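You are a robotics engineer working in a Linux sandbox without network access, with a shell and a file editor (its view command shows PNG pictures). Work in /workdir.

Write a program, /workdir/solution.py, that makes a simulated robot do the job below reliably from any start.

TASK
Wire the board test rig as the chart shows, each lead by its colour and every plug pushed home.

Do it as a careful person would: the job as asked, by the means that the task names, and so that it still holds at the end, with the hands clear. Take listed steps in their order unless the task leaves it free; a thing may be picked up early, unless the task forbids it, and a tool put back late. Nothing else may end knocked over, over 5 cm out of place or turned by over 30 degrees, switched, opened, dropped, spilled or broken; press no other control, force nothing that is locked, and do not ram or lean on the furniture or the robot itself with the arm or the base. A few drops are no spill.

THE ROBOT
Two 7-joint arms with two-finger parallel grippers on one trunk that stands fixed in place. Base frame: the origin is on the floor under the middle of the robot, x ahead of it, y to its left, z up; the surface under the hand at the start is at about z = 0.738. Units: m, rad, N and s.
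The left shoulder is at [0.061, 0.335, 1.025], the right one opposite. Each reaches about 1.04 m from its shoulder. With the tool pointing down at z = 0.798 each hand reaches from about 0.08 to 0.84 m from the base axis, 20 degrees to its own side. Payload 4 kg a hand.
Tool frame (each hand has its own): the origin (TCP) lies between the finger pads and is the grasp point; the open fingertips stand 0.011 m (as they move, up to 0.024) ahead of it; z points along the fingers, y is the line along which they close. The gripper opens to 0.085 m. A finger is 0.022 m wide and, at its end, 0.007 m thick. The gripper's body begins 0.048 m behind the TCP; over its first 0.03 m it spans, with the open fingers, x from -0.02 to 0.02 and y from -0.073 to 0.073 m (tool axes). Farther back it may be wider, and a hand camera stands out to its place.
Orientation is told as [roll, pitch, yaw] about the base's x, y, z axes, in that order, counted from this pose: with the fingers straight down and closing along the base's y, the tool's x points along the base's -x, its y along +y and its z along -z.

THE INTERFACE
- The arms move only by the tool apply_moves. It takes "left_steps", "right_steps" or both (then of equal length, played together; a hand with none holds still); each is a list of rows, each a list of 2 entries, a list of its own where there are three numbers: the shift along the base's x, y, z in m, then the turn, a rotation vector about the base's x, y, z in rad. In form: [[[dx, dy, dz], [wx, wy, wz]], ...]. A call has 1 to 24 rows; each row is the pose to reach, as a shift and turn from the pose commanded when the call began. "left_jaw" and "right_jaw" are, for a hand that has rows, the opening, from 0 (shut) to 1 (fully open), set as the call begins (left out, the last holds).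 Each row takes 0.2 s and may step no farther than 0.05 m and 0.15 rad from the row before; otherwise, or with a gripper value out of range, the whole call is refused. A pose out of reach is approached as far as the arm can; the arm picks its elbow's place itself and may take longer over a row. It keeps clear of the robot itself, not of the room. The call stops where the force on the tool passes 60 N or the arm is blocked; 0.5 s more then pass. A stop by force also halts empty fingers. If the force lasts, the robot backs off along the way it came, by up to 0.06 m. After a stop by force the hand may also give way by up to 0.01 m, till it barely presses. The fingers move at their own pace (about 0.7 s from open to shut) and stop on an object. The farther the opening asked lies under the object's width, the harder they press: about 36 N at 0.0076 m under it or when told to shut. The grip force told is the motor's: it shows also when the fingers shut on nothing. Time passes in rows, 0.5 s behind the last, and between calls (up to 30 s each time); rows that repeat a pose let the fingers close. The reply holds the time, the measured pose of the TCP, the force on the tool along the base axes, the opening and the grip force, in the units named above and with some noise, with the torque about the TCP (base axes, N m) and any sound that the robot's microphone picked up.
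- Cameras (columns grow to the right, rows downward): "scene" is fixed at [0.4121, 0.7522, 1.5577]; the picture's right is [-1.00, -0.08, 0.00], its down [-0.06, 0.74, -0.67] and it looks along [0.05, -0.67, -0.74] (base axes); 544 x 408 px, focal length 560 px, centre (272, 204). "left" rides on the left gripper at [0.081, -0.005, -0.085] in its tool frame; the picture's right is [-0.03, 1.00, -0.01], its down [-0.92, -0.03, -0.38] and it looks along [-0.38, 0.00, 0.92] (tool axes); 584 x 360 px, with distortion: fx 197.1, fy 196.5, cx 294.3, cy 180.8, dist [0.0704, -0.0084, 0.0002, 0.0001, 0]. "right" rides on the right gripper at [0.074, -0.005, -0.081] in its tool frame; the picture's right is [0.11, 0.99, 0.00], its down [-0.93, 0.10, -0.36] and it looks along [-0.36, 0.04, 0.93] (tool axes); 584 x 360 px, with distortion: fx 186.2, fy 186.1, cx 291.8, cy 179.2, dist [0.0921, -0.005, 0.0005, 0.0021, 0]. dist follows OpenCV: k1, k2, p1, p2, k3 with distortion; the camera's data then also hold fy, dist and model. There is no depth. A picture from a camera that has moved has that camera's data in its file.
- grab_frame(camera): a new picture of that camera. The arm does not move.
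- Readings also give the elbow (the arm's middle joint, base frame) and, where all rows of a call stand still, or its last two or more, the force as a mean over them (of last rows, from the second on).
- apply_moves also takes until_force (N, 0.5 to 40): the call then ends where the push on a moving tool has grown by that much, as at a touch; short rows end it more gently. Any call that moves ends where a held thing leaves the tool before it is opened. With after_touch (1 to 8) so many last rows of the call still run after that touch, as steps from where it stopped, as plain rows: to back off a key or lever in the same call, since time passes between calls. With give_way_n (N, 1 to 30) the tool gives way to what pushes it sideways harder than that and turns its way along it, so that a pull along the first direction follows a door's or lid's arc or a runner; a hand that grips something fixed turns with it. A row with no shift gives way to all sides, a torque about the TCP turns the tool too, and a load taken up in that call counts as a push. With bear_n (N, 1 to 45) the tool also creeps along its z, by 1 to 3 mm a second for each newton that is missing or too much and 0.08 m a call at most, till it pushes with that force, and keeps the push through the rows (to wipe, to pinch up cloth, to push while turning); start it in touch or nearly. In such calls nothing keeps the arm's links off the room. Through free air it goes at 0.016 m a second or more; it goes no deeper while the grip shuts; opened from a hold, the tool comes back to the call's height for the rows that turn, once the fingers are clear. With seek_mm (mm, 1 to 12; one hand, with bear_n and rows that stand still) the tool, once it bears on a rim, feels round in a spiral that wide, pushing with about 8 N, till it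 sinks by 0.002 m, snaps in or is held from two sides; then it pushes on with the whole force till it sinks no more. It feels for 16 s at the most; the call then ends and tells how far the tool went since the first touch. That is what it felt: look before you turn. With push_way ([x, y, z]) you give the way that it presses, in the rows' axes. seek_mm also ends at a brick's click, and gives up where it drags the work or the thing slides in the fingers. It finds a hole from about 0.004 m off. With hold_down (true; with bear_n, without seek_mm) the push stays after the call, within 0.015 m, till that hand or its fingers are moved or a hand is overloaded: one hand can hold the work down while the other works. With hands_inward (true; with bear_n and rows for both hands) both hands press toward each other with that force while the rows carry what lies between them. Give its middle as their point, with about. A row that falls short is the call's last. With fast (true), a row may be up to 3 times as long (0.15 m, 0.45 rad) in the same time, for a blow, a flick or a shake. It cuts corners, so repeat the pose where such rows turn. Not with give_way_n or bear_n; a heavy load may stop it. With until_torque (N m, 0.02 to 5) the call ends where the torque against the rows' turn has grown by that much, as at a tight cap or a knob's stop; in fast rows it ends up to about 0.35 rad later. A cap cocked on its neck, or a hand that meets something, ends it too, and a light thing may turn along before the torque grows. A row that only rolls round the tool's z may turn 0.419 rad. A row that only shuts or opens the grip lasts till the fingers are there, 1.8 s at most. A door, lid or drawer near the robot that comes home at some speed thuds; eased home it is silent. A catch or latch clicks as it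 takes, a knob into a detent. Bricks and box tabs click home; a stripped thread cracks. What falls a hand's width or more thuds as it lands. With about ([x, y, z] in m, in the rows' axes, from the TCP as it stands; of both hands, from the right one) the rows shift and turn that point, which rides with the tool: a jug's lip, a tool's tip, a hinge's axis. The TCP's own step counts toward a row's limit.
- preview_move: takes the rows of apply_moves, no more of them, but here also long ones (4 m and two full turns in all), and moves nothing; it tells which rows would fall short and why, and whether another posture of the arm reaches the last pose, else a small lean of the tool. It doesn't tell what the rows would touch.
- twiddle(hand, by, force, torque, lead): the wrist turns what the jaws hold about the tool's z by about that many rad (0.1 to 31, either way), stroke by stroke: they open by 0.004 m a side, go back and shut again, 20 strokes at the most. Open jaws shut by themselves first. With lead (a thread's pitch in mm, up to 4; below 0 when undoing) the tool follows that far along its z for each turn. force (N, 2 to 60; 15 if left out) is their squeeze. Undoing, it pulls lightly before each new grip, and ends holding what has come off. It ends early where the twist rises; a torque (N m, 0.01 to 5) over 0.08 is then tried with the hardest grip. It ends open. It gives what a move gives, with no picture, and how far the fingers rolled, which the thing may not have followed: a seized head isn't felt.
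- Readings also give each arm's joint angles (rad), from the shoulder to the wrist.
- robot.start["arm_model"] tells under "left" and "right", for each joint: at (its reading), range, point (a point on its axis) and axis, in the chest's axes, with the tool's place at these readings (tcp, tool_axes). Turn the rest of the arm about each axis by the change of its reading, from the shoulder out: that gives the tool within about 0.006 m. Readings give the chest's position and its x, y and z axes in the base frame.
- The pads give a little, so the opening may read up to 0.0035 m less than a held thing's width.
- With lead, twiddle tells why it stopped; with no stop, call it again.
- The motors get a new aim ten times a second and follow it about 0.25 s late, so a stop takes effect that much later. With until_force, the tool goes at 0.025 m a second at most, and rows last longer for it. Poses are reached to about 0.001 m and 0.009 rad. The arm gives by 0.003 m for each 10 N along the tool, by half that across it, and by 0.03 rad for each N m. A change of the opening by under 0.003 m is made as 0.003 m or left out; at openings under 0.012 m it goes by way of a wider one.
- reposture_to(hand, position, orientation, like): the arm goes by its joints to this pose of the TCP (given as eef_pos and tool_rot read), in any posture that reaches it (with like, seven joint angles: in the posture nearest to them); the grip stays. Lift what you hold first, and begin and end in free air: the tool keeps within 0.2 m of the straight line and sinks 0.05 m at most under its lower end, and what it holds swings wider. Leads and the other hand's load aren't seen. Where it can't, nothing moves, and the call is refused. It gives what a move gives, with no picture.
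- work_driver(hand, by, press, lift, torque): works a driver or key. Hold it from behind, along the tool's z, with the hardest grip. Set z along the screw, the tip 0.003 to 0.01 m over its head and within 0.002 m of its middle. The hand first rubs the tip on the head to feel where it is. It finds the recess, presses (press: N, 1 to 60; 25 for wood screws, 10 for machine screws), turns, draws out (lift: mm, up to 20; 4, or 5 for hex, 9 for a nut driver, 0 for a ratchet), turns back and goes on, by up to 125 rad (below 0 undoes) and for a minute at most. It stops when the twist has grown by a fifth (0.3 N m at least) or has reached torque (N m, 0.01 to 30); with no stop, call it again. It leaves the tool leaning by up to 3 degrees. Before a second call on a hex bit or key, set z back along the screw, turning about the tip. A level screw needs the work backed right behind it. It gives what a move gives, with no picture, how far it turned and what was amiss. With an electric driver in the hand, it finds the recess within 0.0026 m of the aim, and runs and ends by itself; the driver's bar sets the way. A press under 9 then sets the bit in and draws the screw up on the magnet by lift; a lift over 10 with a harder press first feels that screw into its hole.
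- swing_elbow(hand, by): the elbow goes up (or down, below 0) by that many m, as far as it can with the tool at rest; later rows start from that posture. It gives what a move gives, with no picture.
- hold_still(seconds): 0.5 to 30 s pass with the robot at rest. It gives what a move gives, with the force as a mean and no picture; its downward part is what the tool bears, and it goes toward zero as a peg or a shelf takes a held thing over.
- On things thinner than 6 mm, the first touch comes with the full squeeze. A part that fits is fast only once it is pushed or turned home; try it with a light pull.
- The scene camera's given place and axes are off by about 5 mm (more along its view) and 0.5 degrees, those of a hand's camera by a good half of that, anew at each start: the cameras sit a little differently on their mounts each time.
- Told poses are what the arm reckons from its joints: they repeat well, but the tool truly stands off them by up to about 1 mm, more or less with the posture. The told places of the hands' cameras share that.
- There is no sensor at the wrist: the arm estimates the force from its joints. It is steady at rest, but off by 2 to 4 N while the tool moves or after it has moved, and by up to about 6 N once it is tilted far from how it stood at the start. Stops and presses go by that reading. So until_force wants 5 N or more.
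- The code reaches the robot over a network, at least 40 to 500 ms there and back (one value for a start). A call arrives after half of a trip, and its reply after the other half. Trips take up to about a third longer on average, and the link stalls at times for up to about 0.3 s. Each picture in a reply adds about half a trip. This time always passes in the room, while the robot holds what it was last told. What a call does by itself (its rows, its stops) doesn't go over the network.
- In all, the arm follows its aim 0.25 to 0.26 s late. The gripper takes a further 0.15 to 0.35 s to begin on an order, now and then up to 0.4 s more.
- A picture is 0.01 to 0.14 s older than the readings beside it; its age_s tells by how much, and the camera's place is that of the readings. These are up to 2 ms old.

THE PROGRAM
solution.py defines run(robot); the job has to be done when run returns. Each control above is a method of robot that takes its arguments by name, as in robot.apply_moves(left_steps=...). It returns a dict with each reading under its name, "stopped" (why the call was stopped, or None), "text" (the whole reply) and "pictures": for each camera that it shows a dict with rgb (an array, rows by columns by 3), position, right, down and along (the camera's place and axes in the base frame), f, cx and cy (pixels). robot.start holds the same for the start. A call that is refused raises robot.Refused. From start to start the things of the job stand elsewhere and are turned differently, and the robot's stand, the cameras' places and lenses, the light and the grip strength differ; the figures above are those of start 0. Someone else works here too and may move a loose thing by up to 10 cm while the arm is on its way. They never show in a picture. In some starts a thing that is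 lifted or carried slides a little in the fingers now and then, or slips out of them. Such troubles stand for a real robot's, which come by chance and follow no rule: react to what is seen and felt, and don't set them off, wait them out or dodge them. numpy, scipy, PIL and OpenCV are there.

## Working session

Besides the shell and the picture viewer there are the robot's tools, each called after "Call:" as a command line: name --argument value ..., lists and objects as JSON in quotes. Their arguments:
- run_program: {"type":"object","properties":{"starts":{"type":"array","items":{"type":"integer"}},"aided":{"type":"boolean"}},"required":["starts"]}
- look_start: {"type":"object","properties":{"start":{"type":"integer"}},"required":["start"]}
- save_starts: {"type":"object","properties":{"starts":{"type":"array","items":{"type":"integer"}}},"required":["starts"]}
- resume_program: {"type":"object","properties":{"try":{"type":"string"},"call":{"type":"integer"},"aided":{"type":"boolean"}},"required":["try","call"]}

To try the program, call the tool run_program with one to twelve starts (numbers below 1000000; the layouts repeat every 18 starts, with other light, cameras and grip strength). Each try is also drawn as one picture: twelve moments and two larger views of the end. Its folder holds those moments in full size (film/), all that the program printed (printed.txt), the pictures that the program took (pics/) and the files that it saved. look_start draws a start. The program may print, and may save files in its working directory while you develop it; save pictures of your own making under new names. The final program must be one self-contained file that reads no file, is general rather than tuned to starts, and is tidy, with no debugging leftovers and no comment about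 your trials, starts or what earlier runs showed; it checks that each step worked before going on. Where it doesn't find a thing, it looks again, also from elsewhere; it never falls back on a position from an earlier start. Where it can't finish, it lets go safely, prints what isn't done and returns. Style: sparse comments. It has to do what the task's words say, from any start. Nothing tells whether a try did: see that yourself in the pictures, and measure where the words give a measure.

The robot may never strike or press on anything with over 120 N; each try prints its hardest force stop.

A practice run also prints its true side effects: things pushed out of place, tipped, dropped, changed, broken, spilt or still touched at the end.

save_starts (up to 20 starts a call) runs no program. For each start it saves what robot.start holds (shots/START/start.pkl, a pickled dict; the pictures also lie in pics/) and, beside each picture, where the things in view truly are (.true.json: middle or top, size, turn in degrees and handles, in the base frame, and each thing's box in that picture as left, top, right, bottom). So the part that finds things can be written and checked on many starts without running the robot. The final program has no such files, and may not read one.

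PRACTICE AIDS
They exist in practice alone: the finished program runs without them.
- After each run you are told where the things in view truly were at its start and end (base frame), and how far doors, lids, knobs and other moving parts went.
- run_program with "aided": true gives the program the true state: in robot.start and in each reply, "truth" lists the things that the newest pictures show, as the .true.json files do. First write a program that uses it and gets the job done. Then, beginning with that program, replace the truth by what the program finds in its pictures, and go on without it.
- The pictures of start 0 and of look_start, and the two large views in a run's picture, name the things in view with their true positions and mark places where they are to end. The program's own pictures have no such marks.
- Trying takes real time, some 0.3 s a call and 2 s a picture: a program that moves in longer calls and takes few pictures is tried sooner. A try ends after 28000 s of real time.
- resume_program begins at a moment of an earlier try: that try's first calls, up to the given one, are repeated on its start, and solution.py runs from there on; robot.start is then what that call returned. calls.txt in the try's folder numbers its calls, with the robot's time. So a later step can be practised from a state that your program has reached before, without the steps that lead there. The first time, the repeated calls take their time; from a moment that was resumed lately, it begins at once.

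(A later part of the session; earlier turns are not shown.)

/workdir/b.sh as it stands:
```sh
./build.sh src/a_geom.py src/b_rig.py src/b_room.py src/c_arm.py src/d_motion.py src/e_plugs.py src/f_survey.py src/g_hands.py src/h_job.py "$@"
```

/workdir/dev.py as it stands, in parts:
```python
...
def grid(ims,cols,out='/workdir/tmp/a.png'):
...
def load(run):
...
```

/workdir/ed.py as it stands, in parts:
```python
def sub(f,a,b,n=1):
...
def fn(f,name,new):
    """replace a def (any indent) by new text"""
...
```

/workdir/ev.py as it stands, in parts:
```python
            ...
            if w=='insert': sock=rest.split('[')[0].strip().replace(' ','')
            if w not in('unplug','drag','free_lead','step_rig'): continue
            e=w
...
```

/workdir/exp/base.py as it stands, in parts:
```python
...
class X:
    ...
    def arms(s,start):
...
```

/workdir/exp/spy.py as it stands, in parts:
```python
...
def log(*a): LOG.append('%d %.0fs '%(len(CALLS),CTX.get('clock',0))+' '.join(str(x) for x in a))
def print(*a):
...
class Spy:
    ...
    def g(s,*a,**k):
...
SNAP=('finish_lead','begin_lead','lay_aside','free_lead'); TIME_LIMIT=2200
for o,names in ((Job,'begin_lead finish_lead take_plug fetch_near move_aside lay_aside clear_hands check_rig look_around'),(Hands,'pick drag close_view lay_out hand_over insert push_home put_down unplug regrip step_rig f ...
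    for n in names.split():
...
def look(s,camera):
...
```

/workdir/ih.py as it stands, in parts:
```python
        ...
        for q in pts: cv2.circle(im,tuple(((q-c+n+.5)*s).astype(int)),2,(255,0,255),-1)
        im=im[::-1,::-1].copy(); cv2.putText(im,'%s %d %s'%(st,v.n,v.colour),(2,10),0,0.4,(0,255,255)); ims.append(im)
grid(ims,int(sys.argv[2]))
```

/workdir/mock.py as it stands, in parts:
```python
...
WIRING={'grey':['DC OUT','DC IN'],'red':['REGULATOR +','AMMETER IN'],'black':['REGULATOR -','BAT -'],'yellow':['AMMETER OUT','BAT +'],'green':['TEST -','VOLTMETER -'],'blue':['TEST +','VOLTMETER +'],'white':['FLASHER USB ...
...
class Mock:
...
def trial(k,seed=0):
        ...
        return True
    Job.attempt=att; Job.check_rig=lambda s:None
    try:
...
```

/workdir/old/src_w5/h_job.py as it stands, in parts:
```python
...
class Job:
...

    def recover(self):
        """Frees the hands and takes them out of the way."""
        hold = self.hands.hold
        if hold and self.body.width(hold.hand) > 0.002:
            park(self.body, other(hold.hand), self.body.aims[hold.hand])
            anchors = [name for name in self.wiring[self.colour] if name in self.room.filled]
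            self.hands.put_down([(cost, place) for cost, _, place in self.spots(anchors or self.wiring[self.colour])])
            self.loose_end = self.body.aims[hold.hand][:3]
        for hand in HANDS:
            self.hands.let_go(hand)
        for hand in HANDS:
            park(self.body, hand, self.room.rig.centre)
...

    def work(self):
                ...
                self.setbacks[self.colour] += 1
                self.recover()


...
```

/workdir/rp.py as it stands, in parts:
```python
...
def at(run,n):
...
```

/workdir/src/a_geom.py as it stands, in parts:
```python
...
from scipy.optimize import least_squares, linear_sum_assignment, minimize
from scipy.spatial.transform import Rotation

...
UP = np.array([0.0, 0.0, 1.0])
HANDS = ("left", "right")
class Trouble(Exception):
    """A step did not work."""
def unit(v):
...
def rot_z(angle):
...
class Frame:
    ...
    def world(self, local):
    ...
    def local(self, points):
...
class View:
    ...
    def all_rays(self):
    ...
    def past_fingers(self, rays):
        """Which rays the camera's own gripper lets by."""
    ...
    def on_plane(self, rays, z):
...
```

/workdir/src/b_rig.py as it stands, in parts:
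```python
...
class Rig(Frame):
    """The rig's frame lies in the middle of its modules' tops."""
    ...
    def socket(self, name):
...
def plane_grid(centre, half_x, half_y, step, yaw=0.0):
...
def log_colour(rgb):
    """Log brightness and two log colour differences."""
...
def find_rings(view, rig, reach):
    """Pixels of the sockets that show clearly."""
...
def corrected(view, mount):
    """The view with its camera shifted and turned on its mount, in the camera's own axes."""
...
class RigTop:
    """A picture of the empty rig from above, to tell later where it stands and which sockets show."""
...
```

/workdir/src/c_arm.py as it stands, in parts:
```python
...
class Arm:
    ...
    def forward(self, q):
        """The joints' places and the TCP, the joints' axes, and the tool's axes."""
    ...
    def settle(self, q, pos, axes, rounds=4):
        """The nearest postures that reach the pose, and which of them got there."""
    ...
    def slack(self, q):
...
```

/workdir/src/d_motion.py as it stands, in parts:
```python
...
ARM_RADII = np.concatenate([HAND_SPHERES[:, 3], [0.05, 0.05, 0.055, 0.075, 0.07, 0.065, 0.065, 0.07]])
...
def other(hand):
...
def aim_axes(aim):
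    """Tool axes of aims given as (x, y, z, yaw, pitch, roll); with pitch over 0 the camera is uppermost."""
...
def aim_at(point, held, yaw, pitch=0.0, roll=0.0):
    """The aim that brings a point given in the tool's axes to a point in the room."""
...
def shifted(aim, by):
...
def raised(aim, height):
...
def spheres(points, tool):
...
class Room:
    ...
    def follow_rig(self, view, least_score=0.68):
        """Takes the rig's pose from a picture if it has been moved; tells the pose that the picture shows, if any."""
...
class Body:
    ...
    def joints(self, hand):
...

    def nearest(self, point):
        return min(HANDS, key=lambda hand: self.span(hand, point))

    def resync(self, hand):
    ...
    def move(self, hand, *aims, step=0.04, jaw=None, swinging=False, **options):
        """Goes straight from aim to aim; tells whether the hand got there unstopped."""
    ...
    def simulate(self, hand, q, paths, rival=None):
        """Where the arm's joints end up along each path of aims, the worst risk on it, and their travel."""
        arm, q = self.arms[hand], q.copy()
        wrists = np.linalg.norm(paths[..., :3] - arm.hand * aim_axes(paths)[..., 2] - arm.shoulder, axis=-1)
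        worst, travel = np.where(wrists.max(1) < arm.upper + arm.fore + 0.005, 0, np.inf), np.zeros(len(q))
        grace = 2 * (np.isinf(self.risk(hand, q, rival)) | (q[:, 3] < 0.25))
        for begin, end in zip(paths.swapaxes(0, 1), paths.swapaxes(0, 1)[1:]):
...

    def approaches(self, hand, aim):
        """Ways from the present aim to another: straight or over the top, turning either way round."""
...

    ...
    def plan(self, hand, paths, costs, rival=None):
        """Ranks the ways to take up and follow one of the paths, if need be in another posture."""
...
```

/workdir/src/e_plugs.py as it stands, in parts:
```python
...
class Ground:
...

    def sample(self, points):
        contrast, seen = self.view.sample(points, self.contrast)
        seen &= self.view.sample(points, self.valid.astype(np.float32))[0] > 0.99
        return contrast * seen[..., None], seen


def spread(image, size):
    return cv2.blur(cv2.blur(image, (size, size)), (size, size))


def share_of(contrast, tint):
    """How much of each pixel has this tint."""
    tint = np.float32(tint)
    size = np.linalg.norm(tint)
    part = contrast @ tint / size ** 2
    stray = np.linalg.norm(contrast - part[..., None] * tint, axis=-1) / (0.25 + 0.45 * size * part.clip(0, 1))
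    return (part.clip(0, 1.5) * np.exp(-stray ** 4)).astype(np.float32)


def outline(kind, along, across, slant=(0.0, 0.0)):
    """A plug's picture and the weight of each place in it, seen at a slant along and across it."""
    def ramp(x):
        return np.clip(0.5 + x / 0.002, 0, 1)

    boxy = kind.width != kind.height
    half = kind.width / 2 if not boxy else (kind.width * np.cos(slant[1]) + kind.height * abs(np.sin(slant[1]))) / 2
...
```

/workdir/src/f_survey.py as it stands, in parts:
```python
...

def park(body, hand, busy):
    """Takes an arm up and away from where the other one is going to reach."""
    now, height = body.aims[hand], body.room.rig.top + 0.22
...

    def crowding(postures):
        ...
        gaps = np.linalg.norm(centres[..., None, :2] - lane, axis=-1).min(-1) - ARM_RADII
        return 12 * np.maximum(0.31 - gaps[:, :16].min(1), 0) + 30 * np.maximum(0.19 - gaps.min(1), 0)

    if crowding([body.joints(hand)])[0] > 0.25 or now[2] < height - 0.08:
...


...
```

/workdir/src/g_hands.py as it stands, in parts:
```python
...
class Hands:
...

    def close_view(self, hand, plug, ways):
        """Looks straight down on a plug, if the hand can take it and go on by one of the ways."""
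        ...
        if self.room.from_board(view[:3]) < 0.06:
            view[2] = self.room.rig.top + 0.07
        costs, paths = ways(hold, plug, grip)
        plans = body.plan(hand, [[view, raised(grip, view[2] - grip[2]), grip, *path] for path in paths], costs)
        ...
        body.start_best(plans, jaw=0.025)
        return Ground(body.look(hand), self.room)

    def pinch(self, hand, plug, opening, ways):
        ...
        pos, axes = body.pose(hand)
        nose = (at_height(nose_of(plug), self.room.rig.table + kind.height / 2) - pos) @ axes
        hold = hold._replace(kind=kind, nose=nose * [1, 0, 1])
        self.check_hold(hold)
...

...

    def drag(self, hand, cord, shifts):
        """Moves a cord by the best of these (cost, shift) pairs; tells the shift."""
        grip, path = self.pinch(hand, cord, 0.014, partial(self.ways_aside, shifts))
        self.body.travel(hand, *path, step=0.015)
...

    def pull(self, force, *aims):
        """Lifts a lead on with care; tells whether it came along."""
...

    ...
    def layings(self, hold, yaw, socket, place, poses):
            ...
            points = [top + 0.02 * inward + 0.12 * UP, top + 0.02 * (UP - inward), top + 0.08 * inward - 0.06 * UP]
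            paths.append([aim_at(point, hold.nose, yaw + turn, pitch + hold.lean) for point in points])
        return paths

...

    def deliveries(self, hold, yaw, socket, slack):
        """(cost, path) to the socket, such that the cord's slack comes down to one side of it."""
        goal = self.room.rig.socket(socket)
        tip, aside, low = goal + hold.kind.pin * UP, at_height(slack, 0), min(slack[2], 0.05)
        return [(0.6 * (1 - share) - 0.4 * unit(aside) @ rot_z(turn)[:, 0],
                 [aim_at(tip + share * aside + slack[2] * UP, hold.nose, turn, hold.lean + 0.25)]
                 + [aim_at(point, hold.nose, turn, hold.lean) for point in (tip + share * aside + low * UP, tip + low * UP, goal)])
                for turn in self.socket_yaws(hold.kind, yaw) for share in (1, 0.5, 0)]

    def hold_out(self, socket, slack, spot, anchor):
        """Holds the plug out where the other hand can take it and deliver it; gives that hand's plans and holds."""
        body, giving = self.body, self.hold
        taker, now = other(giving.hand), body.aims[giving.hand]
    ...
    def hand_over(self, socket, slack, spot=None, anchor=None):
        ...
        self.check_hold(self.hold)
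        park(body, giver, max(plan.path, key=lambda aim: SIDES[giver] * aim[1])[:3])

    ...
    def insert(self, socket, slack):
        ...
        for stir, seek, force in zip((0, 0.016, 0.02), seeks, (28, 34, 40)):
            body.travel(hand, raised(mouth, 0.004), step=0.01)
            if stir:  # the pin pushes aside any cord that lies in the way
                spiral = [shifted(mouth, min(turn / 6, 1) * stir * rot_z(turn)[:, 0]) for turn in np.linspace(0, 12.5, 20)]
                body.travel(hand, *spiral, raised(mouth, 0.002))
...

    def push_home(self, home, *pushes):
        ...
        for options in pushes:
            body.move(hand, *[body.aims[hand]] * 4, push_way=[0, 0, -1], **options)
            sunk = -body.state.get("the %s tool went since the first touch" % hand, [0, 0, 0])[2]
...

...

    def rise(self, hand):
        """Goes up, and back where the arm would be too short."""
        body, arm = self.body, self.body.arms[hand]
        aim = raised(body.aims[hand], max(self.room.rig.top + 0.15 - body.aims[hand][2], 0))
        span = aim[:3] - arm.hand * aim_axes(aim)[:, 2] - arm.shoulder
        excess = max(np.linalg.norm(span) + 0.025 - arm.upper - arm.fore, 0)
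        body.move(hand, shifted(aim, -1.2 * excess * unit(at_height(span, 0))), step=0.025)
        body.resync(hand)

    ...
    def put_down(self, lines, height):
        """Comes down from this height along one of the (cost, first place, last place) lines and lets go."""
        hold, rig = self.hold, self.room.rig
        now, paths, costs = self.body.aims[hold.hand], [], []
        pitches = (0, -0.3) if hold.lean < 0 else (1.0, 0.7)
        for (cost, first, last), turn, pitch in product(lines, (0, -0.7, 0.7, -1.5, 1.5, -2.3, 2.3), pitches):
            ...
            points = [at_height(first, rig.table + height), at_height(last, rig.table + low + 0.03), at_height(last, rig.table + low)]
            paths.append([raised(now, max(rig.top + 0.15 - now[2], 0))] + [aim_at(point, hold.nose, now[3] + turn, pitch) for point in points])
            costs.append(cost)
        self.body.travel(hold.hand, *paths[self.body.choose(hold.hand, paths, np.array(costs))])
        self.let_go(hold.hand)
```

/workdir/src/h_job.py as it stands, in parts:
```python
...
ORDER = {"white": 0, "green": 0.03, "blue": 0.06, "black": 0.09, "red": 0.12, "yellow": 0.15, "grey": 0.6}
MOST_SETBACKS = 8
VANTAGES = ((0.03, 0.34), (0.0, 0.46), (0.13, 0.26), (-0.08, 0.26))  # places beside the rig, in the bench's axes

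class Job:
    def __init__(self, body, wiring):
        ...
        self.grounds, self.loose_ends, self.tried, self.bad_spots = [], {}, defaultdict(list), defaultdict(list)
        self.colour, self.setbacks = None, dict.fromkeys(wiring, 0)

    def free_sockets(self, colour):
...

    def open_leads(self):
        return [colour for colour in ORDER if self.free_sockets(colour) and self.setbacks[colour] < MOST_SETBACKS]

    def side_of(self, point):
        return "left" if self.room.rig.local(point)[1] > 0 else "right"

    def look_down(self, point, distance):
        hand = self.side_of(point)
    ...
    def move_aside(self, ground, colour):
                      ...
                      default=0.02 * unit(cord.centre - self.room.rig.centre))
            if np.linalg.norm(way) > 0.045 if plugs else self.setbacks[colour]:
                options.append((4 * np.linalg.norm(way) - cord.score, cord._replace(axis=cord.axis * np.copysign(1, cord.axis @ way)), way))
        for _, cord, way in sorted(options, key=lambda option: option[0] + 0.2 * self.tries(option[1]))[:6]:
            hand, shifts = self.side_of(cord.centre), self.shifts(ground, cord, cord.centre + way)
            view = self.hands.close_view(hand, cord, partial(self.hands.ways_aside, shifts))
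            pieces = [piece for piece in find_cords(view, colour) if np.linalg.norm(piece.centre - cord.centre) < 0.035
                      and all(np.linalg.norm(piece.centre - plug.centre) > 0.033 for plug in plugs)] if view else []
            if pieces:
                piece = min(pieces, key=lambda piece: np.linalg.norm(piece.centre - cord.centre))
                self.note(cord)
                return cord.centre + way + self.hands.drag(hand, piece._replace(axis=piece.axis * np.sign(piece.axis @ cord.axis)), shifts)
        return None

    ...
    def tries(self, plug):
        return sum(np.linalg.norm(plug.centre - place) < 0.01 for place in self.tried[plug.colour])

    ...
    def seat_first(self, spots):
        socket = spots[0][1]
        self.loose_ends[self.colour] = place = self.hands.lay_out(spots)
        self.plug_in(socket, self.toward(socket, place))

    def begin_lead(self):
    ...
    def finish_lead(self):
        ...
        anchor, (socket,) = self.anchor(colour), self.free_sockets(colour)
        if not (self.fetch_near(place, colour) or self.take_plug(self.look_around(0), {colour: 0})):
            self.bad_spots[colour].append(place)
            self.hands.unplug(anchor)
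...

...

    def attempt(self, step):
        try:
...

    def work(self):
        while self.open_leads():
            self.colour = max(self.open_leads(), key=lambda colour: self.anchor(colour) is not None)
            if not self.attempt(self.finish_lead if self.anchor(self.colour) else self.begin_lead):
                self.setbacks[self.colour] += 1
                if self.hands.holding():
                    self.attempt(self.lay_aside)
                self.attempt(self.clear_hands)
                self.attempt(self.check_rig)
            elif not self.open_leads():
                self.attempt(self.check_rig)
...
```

View /workdir/tmp/a.png

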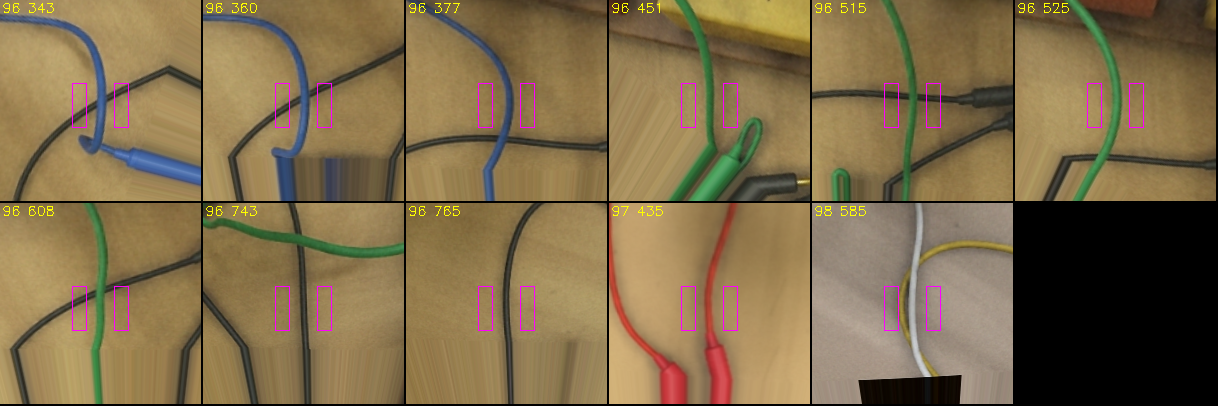

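```bash
cd /workdir && cat > tmp/e.py <<'E'
from ed import *
sub('a','from scipy.spatial.transform import Rotation','from scipy.spatial import cKDTree\nfrom scipy.spatial.transform import Rotation')
# motion
sub('d','''    def nearest(self, point):''','''    def spare_reach(self, hand, aims):
        """How much farther out the wrist could go than it is at these aims."""
        arm = self.arms[hand]
        return arm.upper + arm.fore - np.linalg.norm(aims[..., :3] - arm.hand * aim_axes(aims)[..., 2] - arm.shoulder, axis=-1)

    def nearest(self, point):''')
sub('d','''        arm, q = self.arms[hand], q.copy()
        wrists = np.linalg.norm(paths[..., :3] - arm.hand * aim_axes(paths)[..., 2] - arm.shoulder, axis=-1)
        worst, travel = np.where(wrists.max(1) < arm.upper + arm.fore + 0.005, 0, np.inf), np.zeros(len(q))
''','''        q, worst, travel = q.copy(), np.where(self.spare_reach(hand, paths).min(1) > -0.005, 0, np.inf), np.zeros(len(q))
''')
sub('d','''    def approaches(self, hand, aim):''','''    def sweep(self, hand, aims):
        """The places that the arm is going to pass along these aims."""
        arm, postures = self.arms[hand], [self.joints(hand)[None]]
        for aim in np.linspace([self.aims[hand], *aims[:-1]], aims, 14, axis=1).reshape(-1, 1, 6):
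            postures.append(arm.settle(postures[-1], aim[:, :3], aim_axes(aim))[0])
        return cKDTree(spheres(*arm.forward(np.concatenate(postures))[::2]).reshape(-1, 3))

    def approaches(self, hand, aim):''')
sub('f','''def park(body, hand, busy):
    """Takes an arm up and away from where the other one is going to reach."""''','''def park(body, hand, busy, sweep=None):
    """Takes an arm up and away from where the other one is going to reach, and out of its sweep."""''')
sub('f','''        return 12 * np.maximum(0.31 - gaps[:, :16].min(1), 0) + 30 * np.maximum(0.19 - gaps.min(1), 0)
''','''        swept = 0 if sweep is None else np.maximum(0.125 + ARM_RADII - sweep.query(centres)[0], 0).max(1)
        return 12 * np.maximum(0.31 - gaps[:, :16].min(1), 0) + 30 * np.maximum(0.19 - gaps.min(1), 0) + 120 * swept
''')
sub('g','''        park(body, giver, max(plan.path, key=lambda aim: SIDES[giver] * aim[1])[:3])''',
'''        park(body, giver, max(plan.path, key=lambda aim: SIDES[giver] * aim[1])[:3], body.sweep(taker, plan.path[4:]))''')
fn('g','rise','''    def rise(self, hand):
        """Goes up, and back where the arm would be too short."""
        body = self.body
        aim = raised(body.aims[hand], max(self.room.rig.top + 0.15 - body.aims[hand][2], 0))
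        back = unit(at_height(body.arms[hand].shoulder - aim[:3], 0))
        body.move(hand, shifted(aim, 1.2 * max(0.025 - body.spare_reach(hand, aim), 0) * back), step=0.025)
        body.resync(hand)
''')
fn('g','deliveries','''    def deliveries(self, hold, yaw, socket, slack):
        """(cost, path) to the socket, such that the cord's slack comes down to one side; a straight arm pushes badly."""
        goal, found = self.room.rig.socket(socket), []
        tip, aside, low = goal + hold.kind.pin * UP, at_height(slack, 0), min(slack[2], 0.05)
        for turn in self.socket_yaws(hold.kind, yaw):
            home = aim_at(goal, hold.nose, turn, hold.lean)
            cost = 60 * max(0.035 - self.body.spare_reach(hold.hand, home), 0) - 0.4 * unit(aside) @ rot_z(turn)[:, 0]
            over = raised(home, hold.kind.pin + low)
            found += [(cost + 0.6 * (1 - share), [aim_at(tip + share * aside + slack[2] * UP, hold.nose, turn, hold.lean + 0.25),
                                                  shifted(over, share * aside), over, home]) for share in (1, 0.5, 0)]
        return found
''')
sub('g','''            body.travel(hand, raised(mouth, 0.004), step=0.01)
''','''            body.travel(hand, raised(mouth, 0.004), step=0.01)
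            self.check_hold(hold)
''')
sub('g','''[body.aims[hand]] * 4, push_way''','''[body.aims[hand]] * 7, push_way''')
sub('g','''        hold, rig = self.hold, self.room.rig
        now, paths, costs''','''        hold, rig = self.hold, self.room.rig
        self.rise(hold.hand)
        now, paths, costs''')
sub('g','''paths.append([raised(now, max(rig.top + 0.15 - now[2], 0))] + [aim_at(point''','''paths.append([aim_at(point''')
sub('g','''        self.body.travel(hold.hand, *paths[self.body.choose(hold.hand, paths, np.array(costs))])
        self.let_go(hold.hand)''','''        high, *down = paths[self.body.choose(hold.hand, paths, np.array(costs))]
        self.body.travel(hold.hand, high, step=0.03, swinging=True)
        self.body.travel(hold.hand, *down, step=0.03)
        self.let_go(hold.hand)''')
sub('g','''    def drag(self, hand, cord, shifts):''','''    def drag(self, hand, cord, opening, shifts):''')
sub('g','''self.pinch(hand, cord, 0.014, partial''','''self.pinch(hand, cord, opening, partial''')
# job
sub('h','''MOST_SETBACKS = 8
''','''PATIENCE = (4, 8, 12)  # setbacks after which a lead has to wait till the others have had their turn
TIME_ALLOWED = 7200
''')
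sub('h','''        self.colour, self.setbacks = None, dict.fromkeys(wiring, 0)
''','''        self.colour, self.setbacks, self.second_tries = None, dict.fromkeys(wiring, 0), defaultdict(int)
''')
sub('h','''    def open_leads(self):
        return [colour for colour in ORDER if self.free_sockets(colour) and self.setbacks[colour] < MOST_SETBACKS]
''','''    def open_leads(self):
        for limit in PATIENCE:
            colours = [colour for colour in ORDER if self.free_sockets(colour) and self.setbacks[colour] < limit]
            if colours:
                return colours
        return []
''')
sub('h','''        while self.open_leads():
''','''        while self.open_leads() and self.body.state["clock"] < TIME_ALLOWED:
''')
sub('h','''        self.loose_ends[self.colour] = place = self.hands.lay_out(spots)
''','''        self.loose_ends[self.colour] = place = self.hands.lay_out(spots)
        self.second_tries[self.colour] = 0
''')
sub('h','''        if not (self.fetch_near(place, colour) or self.take_plug(self.look_around(0), {colour: 0})):
''','''        self.second_tries[colour] += 1
        if self.second_tries[colour] > 2 or not (self.fetch_near(place, colour) or self.take_plug(self.look_around(0), {colour: 0})):
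''')
sub('h','''            if np.linalg.norm(way) > 0.045 if plugs else self.setbacks[colour]:
                options.append((4 * np.linalg.norm(way) - cord.score, cord._replace(axis=cord.axis * np.copysign(1, cord.axis @ way)), way))
''','''            if np.linalg.norm(way) > 0.045 if plugs else self.setbacks[colour]:
                cord = pointed(cord, way)
                options.append((4 * np.linalg.norm(way) + 2 * finger_room(ground, cord, 0.08)[0] - cord.score, cord, way))
''')
sub('h','''            pieces = [piece for piece in find_cords(view, colour) if np.linalg.norm(piece.centre - cord.centre) < 0.035
                      and all(np.linalg.norm(piece.centre - plug.centre) > 0.033 for plug in plugs)] if view else []
            if pieces:
                piece = min(pieces, key=lambda piece: np.linalg.norm(piece.centre - cord.centre))
                self.note(cord)
                return cord.centre + way + self.hands.drag(hand, piece._replace(axis=piece.axis * np.sign(piece.axis @ cord.axis)), shifts)
''','''            piece = view and free_piece(view, cord, plugs)
            if piece:
                self.note(cord)
                return cord.centre + way + self.hands.drag(hand, piece, finger_room(view, piece, 0)[1], shifts)
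''')
sub('h','''option[0] + 0.2 * self.tries(option[1]))''','''option[0] + 0.3 * self.tries(option[1]))''')
sub('h','''np.linalg.norm(plug.centre - place) < 0.01 for''','''np.linalg.norm(plug.centre - place) < (0.02 if plug.kind is CORD else 0.01) for''')
open('src/e_plugs.py','a').write('''

def pointed(cord, way):
    return cord._replace(axis=cord.axis * np.copysign(1, cord.axis @ way))


def free_piece(ground, cord, plugs):
    """The nearest place on a cord that has room for the fingers, clear of these plugs; None if there is none close by."""
    for piece in sorted(find_cords(ground, cord.colour), key=lambda piece: np.linalg.norm(piece.centre - cord.centre)):
        piece = pointed(piece, cord.axis)
        if (np.linalg.norm(piece.centre - cord.centre) < 0.035 and finger_room(ground, piece, 0.08)[0] < 0.065
                and all(np.linalg.norm(piece.centre - plug.centre) > 0.033 for plug in plugs)):
            return piece
    return None
''')
E
PYTHONPATH=. python3 tmp/e.py; head -14 src/a_geom.py; grep -n "class RigTop" -A62 src/b_rig.py | cut -d- -f2-; grep -n "^MODULES" -A6 src/b_rig.py; grep -n "def log_colour" -A5 src/*.py | cut -d- -f3-; grep -n "def past_fingers" -A12 src/a_geom.py | cut -d- -f2-; python3 - <<'E'
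from rp import *
b,V,d=at('043_start93',340); a=b.arms['right']; print(a.upper,a.fore,a.hand,b.spare_reach('right',np.array([.685,.137,.8328,3.66,.22,0])),b.spare_reach('right',b.aims['right']),b.joints('right')[3])
E
```

```text
from collections import defaultdict, namedtuple
from contextlib import contextmanager
from functools import partial
from itertools import product

import cv2
import numpy as np
from scipy import ndimage
from scipy.optimize import least_squares, linear_sum_assignment, minimize
from scipy.spatial import cKDTree
from scipy.spatial.transform import Rotation

DOWN = np.diag([-1.0, 1.0, -1.0])
UP = np.array([0.0, 0.0, 1.0])
160:class RigTop:
    """A picture of the empty rig from above, to tell later where it stands and which sockets show."""

    def __init__(self, views, rig):
        grid = plane_grid(0, 0.1, 0.17, 0.001)
        x, y, _ = grid.transpose(2, 0, 1) * 1000
        faces = np.any([(x0 < x) & (x < x1) & (y0 < y) & (y < y1) for (x0, x1, y0, y1), _ in MODULES.values()], 0)
        self.image, weights = np.zeros(grid.shape, np.float32), np.zeros(x.shape)
        for view in views:
            image, seen = self.flat(view, rig.world(grid))
            if (seen & faces & (weights > 0)).any():
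                image -= np.median((image - self.image)[seen & faces & (weights > 0)], 0)
            weight = seen * faces * ((view.pos[2] - rig.top) / ((rig.world(grid) - view.pos) ** 2).sum(-1)) ** 6
            weights += weight
            self.image += (image - self.image) * (weight / np.maximum(weights, 1e-9))[..., None]
        self.known = weights > 0

    @staticmethod
    def flat(view, points):
        rgb, seen = view.sample(points)
        return log_colour(rgb) - np.float32([4.8, 0, 0]), seen & view.past_fingers(points - view.pos)

    def match(self, view, rig, cell, reach, turns):
        """The best score, and the pose that has it, within so many cells (mm each) and these turns (degrees)."""
        pattern, best = cv2.blur(self.image, (cell, cell))[::cell, ::cell], (0.0, rig)
        for yaw in rig.yaw + np.radians(turns):
            points = plane_grid(rig.centre, 0.1 + reach * cell / 1000, 0.17 + reach * cell / 1000, cell / 1000, yaw)
            score, count = agreement(*self.flat(view, points), pattern, self.known[::cell, ::cell])
            at, value = peak(score * np.minimum(count * cell ** 2 / 9000, 1))
            if value > best[0]:
                best = value, Rig(*rig.centre + rot_z(yaw) @ [*(at - reach) * cell / 1000, 0], yaw)
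        return best

    def locate(self, view, rig):
        """How well the rig shows in a picture, and its pose."""
        near, far = [self.match(view, start, 1, 7, np.arange(-2, 2.1, 0.5))
                     for start in (rig, self.match(view, rig, 5, 30, np.arange(-39, 40, 3))[1])]
        return far if far[0] > near[0] + 0.02 else near

    def bareness(self, view, rig, name):
        """How much a socket looks as it did when empty, up to 1."""
        x, y = np.add(SOCKETS[name][0], (100, 170))
        around = np.s_[x - 9:x + 10, y - 9:y + 10]
        score, count = agreement(*self.flat(view, plane_grid(rig.socket(name), 0.012, 0.012, 0.001, rig.yaw)),
                                 self.image[around], self.known[around] & (np.hypot(*np.mgrid[-9:10, -9:10]) < 9.5))
        return (score * (count > 250)).max()
4:MODULES = {
5-    "adapter": ((18, 100, 72, 170), (60, 60, 66)),
6-    "regulator": ((18, 100, -72, 60), (185, 187, 192)),
7-    "ammeter": ((18, 100, -170, -84), (190, 165, 55)),
8-    "flasher": ((-100, -6, 104, 170), (70, 100, 170)),
9-    "jig": ((-100, -6, -72, 92), (75, 125, 110)),
10-    "voltmeter": ((-100, -6, -170, -84), (200, 105, 70)),
src/b_rig.py:52:def log_colour(rgb):
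    """Log brightness and two log colour differences."""
    r, g, b = np.moveaxis(np.log(np.asarray(rgb, np.float32) + 12), -1, 0)
    return np.stack([(r + g + b) / 3, r - g, (r + g) / 2 - b], -1)


98:    def past_fingers(self, rays):
        """Which rays the camera's own gripper lets by."""
        if self.tool is None:
            return np.ones(rays.shape[:-1], bool)
        eye, rays = (self.pos - self.tool[0]) @ self.tool[1], rays @ self.tool[1]
        front, back = [eye + rays * ((x - eye[0]) / np.minimum(rays[..., :1], -1e-6)) for x in (0.012, -0.012)]
        end = 0.027 - 1.75 * self.width ** 2
        inside = np.abs(back[..., 1]) < np.minimum(self.width / 2 - 0.003, 0.065 + front[..., 2])
        outside = np.abs(front[..., 1]) > self.width / 2 + 0.014 + 0.55 * (end - front[..., 2])
        return (front[..., 2] > end) | (inside | outside) & (front[..., 2] > -0.04)

    def on_plane(self, rays, z):
        return self.pos + rays * ((z - self.pos[2]) / np.minimum(rays[..., 2:], -1e-6))
0.42071256562737114 0.3142973373119067 0.30950024457934133 0.010055175055328602 0.00861356220969689 0.393
```

```bash
cd /workdir && cat > tmp/r2.py <<'E'
import sys; sys.path.insert(0,'/workdir')
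from rp import *
import re
for run,ns in (('043_start96',(343,360,377,451,515,525,608,743,765)),('043_start97',(435,)),('043_start98',(585,)),('038_start73',(178,188,262,272,467)),('038_start74',(309,377)),('038_start83',(424,)),('038_start84',(321,456))):
    room,V,d=load(run); room.pale=d['pale']; log=open(f'runs/{run}/log.txt').read()
    for n in ns:
        m=re.search(r'^%s \d+s +drag \w+ (\w+)/\S+ \[(.*?)\] hd(\S+)'%n,log,flags=re.M)
        if not m: continue
        v=[v for v in V if v.n<=n and v.camera!='scene'][-1]; room.rig=Rig(*v.rig); g=Ground(v,room); c=Plug(m[1],CORD,np.array(m[2].split(),float),rot_z(np.radians(float(m[3])))[:,0],1)
        p=free_piece(g,c,[]); print(run[-2:],n,np.round(finger_room(g,c,0.08),3),p and (round(1000*np.linalg.norm(p.centre-c.centre)),np.round(finger_room(g,p,0),3)),end=' | ')
print()
for run,n,sock,col in (('043_start96',205,'VOLTMETER -','green'),('043_start96',289,'VOLTMETER +','blue'),('043_start98',103,'VOLTMETER +','blue')):
    b,V,d=at(run,n); b.room.pale=d['pale']; b.room.rig=Rig(*[v for v in V if v.n<=n][-1].rig); j=h_job.Job(b,WIRING)
    j.grounds=[Ground(v,b.room) for v in V if v.n<n and v.tag=='look_around'][-2:]
    S=j.spots(col,WIRING[col],'left'); m=Mock(int(run[-2:])%18); m.q={h:b.joints(h) for h in HANDS}; m.told=dict(b.told); b.robot=m
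    hold=j.hands.hold=held_lengthwise('left',BANANA,0.22*(run[-1]=='8')); _,s,p=S[0]; yaw=b.aims['left'][3]
    P=[[*a,*c] for a in j.hands.layings(hold,yaw,s,p,[(-0.6, 0.45), (0.6, 0.45), (0, 1.2)]) for _,c in j.hands.deliveries(hold,yaw,s,j.toward(s,p))]
    path=np.array(P[b.choose('left',P,np.zeros(len(P)),False)]); t=time.time()
    f_survey.park(b,'right',max(path,key=lambda a:-a[1])[:3],b.sweep('left',path)); print(b.aims['right'].round(2),m.rep,round(time.time()-t,1),p.round(2),end=' -> ')
    try: print(j.hands.lay_out(S).round(2))
    except Trouble as e: print(e)
E
python3 tmp/r2.py
```

```text
96 343 [0.177 0.017] None | 96 360 [0.188 0.017] (21, array([0.   , 0.017])) | 96 377 [0.    0.017] (0, array([0.   , 0.017])) | 96 451 [0.011 0.017] (0, array([0.006, 0.017])) | 96 515 [0.176 0.017] (26, array([0.   , 0.017])) | 96 525 [0.    0.017] (0, array([0.   , 0.017])) | 96 608 [0.164 0.017] (28, array([0.   , 0.017])) | 96 743 [0.    0.017] (0, array([0.   , 0.017])) | 96 765 [0.    0.017] (0, array([0.   , 0.017])) | 97 435 [0.    0.017] (0, array([0.   , 0.017])) | 98 585 [0.09  0.017] (13, array([0.045, 0.017])) | 73 178 [0.    0.017] (0, array([0.   , 0.017])) | 73 188 [0.    0.017] (0, array([0.   , 0.017])) | 73 262 [0.    0.017] (0, array([0.   , 0.017])) | 73 272 [0.    0.017] (0, array([0.   , 0.017])) | 73 467 [0.    0.017] (0, array([0.   , 0.017])) | 74 309 [0.    0.017] (0, array([0.   , 0.017])) | 74 377 [0.    0.017] (0, array([0.   , 0.017])) | 83 424 [0.    0.017] (0, array([0.   , 0.017])) | 84 321 [0.    0.017] (0, array([0.   , 0.017])) | 84 456 [0.    0.017] (0, array([0.   , 0.017])) | 
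[ 0.2  -0.24  1.   -4.71  0.    0.  ] 0 0.2 [ 0.37 -0.31  0.73] -> [ 0.41 -0.31  0.73]
[ 0.2  -0.24  1.   -4.71  0.    0.  ] 0 0.2 [ 0.37 -0.31  0.73] -> [ 0.46 -0.33  0.73]
[ 0.2  -0.24  1.    1.57  0.    0.  ] 0 0.2 [ 0.44 -0.47  0.73] -> [ 0.44 -0.47  0.73]
```

```bash
cd /workdir && cat > tmp/e.py <<'E'
from ed import *
sub('e','''    def sample(self, points):
        contrast, seen = self.view.sample(points, self.contrast)
        seen &= self.view.sample(points, self.valid.astype(np.float32))[0] > 0.99
        return contrast * seen[..., None], seen
''','''    def sample(self, points):
        contrast, seen = self.view.sample(points, self.contrast)
        seen &= self.view.sample(points, self.valid.astype(np.float32))[0] > 0.99
        return contrast * seen[..., None], seen


class RigGround(Ground):
    """What has come to lie on the rig's top, in the tints that it would have on the bench."""

    def __init__(self, view, room):
        super().__init__(view, room)
        rig, top, rays = room.follow_rig(view) or room.rig, room.rig_top, view.all_rays()
        cells = np.float32(rig.local(view.on_plane(rays, rig.top))[..., 1::-1] * 1000 + [170, 100]).clip(-9, 999)
        bare, low, high, known = [cv2.remap(image, cells, None, cv2.INTER_LINEAR) for image in
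                                  (top.image, cv2.erode(top.image, disc(2)), cv2.dilate(top.image, disc(2)), np.float32(top.known))]
        self.table, self.valid, colour = rig.top, view.past_fingers(rays) & (known > 0.99), log_colour(view.rgb)
        colour -= np.median((colour - bare)[self.valid], 0) if self.valid.any() else 0
        same = np.float32(self.valid & (np.linalg.norm((colour - bare) * TINT_WEIGHTS, axis=-1) < 0.35))
        colour -= spread((colour - bare) * same[..., None], 21) / (spread(same, 21)[..., None] + 0.01)
        wood = np.median(top.image[124:194, 104:224], (0, 1)) - room.pale
        change, tints = (colour - colour.clip(low, high)) * TINT_WEIGHTS, np.float32(list(self.tints.values()))
        shares = np.array([share_of(change, tint + (wood - bare) * TINT_WEIGHTS) for tint in tints])
        nearest = np.linalg.norm((colour - wood) * TINT_WEIGHTS - tints[:, None, None], axis=-1) + 9 * (shares < 0.35)
        self.contrast = np.where(shares.max(0)[..., None] < 0.35, 0.5 * change, tints[nearest.argmin(0)]) * self.valid[..., None]
''')
sub('e','''    size = np.linalg.norm(tint)
    part = contrast @ tint / size ** 2
''','''    size = np.linalg.norm(tint, axis=-1).clip(0.2)
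    part = (contrast * tint).sum(-1) / size ** 2
''')
sub('g','''            view[2] = self.room.rig.top + 0.07
''','''            view[2] = max(view[2], self.room.rig.top + 0.07)
''')
sub('g','''        return Ground(body.look(hand), self.room)
''','''        return (RigGround if plug.centre[2] > self.room.rig.top else Ground)(body.look(hand), self.room)
''')
sub('g','''        nose = (at_height(nose_of(plug), self.room.rig.table + kind.height / 2) - pos) @ axes
''','''        nose = (nose_of(plug) + (kind.height - plug.kind.height) / 2 * UP - pos) @ axes
''')
sub('g','''    def close_view(self, hand, plug, ways):''','''    def ways_off(self, hold, cord, grip):
        return zip(*[(back, [raised(grip, 0.12), shifted(grip, [-back, 0, HANG])]) for back in (0, 0.06, 0.12)])

    def close_view(self, hand, plug, ways):''')
sub('g','''    def pull(self, force, *aims):''','''    def lift_off(self, hand, cord, opening):
        """Lifts a lead off the rig by its cord."""
        grip, path = self.pinch(hand, cord, opening, self.ways_off)
        if not self.pull(LIGHT_PULL, *path):
            self.body.move(hand, raised(grip, 0.02), step=0.015)
            self.let_go(hand)
            raise Trouble("it is caught on the rig")

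    def pull(self, force, *aims):''')
sub('h','''    def attempt(self, step):''','''    def clear_rig(self):
        """Takes the lead back to the bench if it has fallen on the rig."""
        rig, hand = self.room.rig, self.body.nearest(self.room.rig.centre)
        park(self.body, other(hand), rig.centre)
        view = self.body.look_at(hand, rig.centre, 0.23, np.degrees(rig.yaw) + np.array([180, 160, 200]), [5, 20], 0.05)
        cords = find_cords(RigGround(view, self.room), self.colour)
        for cord, sign in product(sorted(cords, key=lambda cord: 0.3 * self.tries(cord) - cord.score)[:5], (1, -1)):
            cord = pointed(cord, sign * rig.axes[:, 0])
            view = self.hands.close_view(hand, cord, self.hands.ways_off)
            piece = view and free_piece(view, cord, [])
            if piece:
                self.note(cord)
                self.hands.lift_off(hand, piece, finger_room(view, piece, 0)[1])
                self.loose_ends[self.colour] = rig.world([0, 0.3 * SIDES[hand], 0])
                self.lay_aside()
                return

    def attempt(self, step):''')
sub('h','''                if self.hands.holding():
                    self.attempt(self.lay_aside)
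                self.attempt(self.clear_hands)
                self.attempt(self.check_rig)
''','''                self.recover()
''')
sub('h','''    def work(self):''','''    def recover(self):
        """Puts things in order after a setback; a lead that was lost or keeps failing may lie on the rig."""
        lost = self.hands.hold is not None or self.setbacks[self.colour] > 2
        if self.hands.holding():
            lost = not self.attempt(self.lay_aside)
        self.attempt(self.clear_hands)
        if lost and not self.anchor(self.colour) and not self.attempt(self.clear_rig):
            self.attempt(self.clear_hands)
        self.attempt(self.check_rig)

    def work(self):''')
sub('exp/spy.py',"clear_hands check_rig","clear_hands clear_rig check_rig")
sub('exp/spy.py',"pick drag close_view","pick drag lift_off close_view")
sub('mock.py',"Job.check_rig=lambda s:None","Job.check_rig=Job.clear_rig=lambda s:None")
sub('ev.py',"'step_rig')","'clear_rig','lift_off')")
E
PYTHONPATH=. python3 tmp/e.py; cat > exp/drop.py <<'E'
# drops the k-th lead at its high hand-over, and ends once that lead has been taken again
_ho=Hands.hold_out
def hold_out(s,socket,slack,spot,anchor):
    r=_ho(s,socket,slack,spot,anchor); j=CTX['Job']
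    if anchor is None:
        if 'dropped' not in CTX and len(s.room.filled)>=DROP_AFTER:
            CTX['dropped']=j.colour; s.body.grip(s.hold.hand,0.03); s.body.grip(s.hold.hand,0); s.check_hold(s.hold)
    return r
Hands.hold_out=hold_out
_rec=Job.recover
def recover(s):
    _rec(s)
    if 'dropped' in CTX:
        s.body.look('scene'); s.look_around(0); CTX['n']=CTX.get('n',0)+1; s.setbacks[CTX.pop('dropped')]+=3
        if CTX['n']>=DROPS: raise SystemError('end')
Job.recover=recover
DROP_AFTER,DROPS=2,2
E
bash b.sh exp/spy.py exp/drop.py; cat > rg.py <<'E'
# rg.py run start:n,n : RigGround contrast + found cords
from dev import *
from e_plugs import *
ims=[]
for a in sys.argv[2:]:
    s,ns=a.split(':'); room,V,d=load(sys.argv[1]+'_start'+s)
    rig=Rig(*[v for v in V if v.tag!='survey' and v.rig][0].rig)
    cl=[corrected(v,d['mounts'][v.camera]) for v in V if v.tag=='survey' and v.camera!='scene'][:-1]
    cl=[v for v in cl if len(find_rings(v,rig,0.004))>=4 and v.width<0.03]; room.pale,room.rig_top=d['pale'],RigTop(cl,rig)
    for n in ns.split(','):
        v=[v for v in V if v.n<=int(n) and v.camera!='scene'][-1]; room.rig=Rig(*v.rig); g=RigGround(v,room); G=plane_grid(room.rig.centre,0.11,0.18,0.0012,room.rig.yaw)[::-1,::-1]
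        c,seen=g.sample(G); l=c/TINT_WEIGHTS-0.7*room.pale*(np.linalg.norm(c,axis=-1,keepdims=True)>0.25); L=l[...,0]+4.9; gg=L+l[...,2]/3-l[...,1]/2
        b=(np.exp(np.stack([L-2*l[...,2]/3,gg,gg+l[...,1]],-1))*seen[...,None]).clip(0,255).astype(np.uint8); A=v.sample(G)[0][...,::-1].copy()
        for p in find_cords(g,v.colour):
            q=room.rig.local(p.centre); cv2.circle(b,(int((0.18-q[1])/0.0012),int((0.11-q[0])/0.0012)),6,(255,0,255) if finger_room(g,p,0.08)[0]<0.065 else (0,255,255))
        cv2.putText(A,'%s %d %s'%(s,v.n,v.colour),(2,12),0,0.45,(0,255,255)); ims.append(np.hstack([A,b]))
grid(ims,2)
E
grep -h "check_rig" runs/043_start9[346]/log.txt | cut -d' ' -f1 | tr '\n' ' '; python3 rg.py 043 96:304,355,755 93:363
```

```text
361 412 459 547 647 415 506 124 218 268 302 353 370 507 535 557 578 599 618 753 
```

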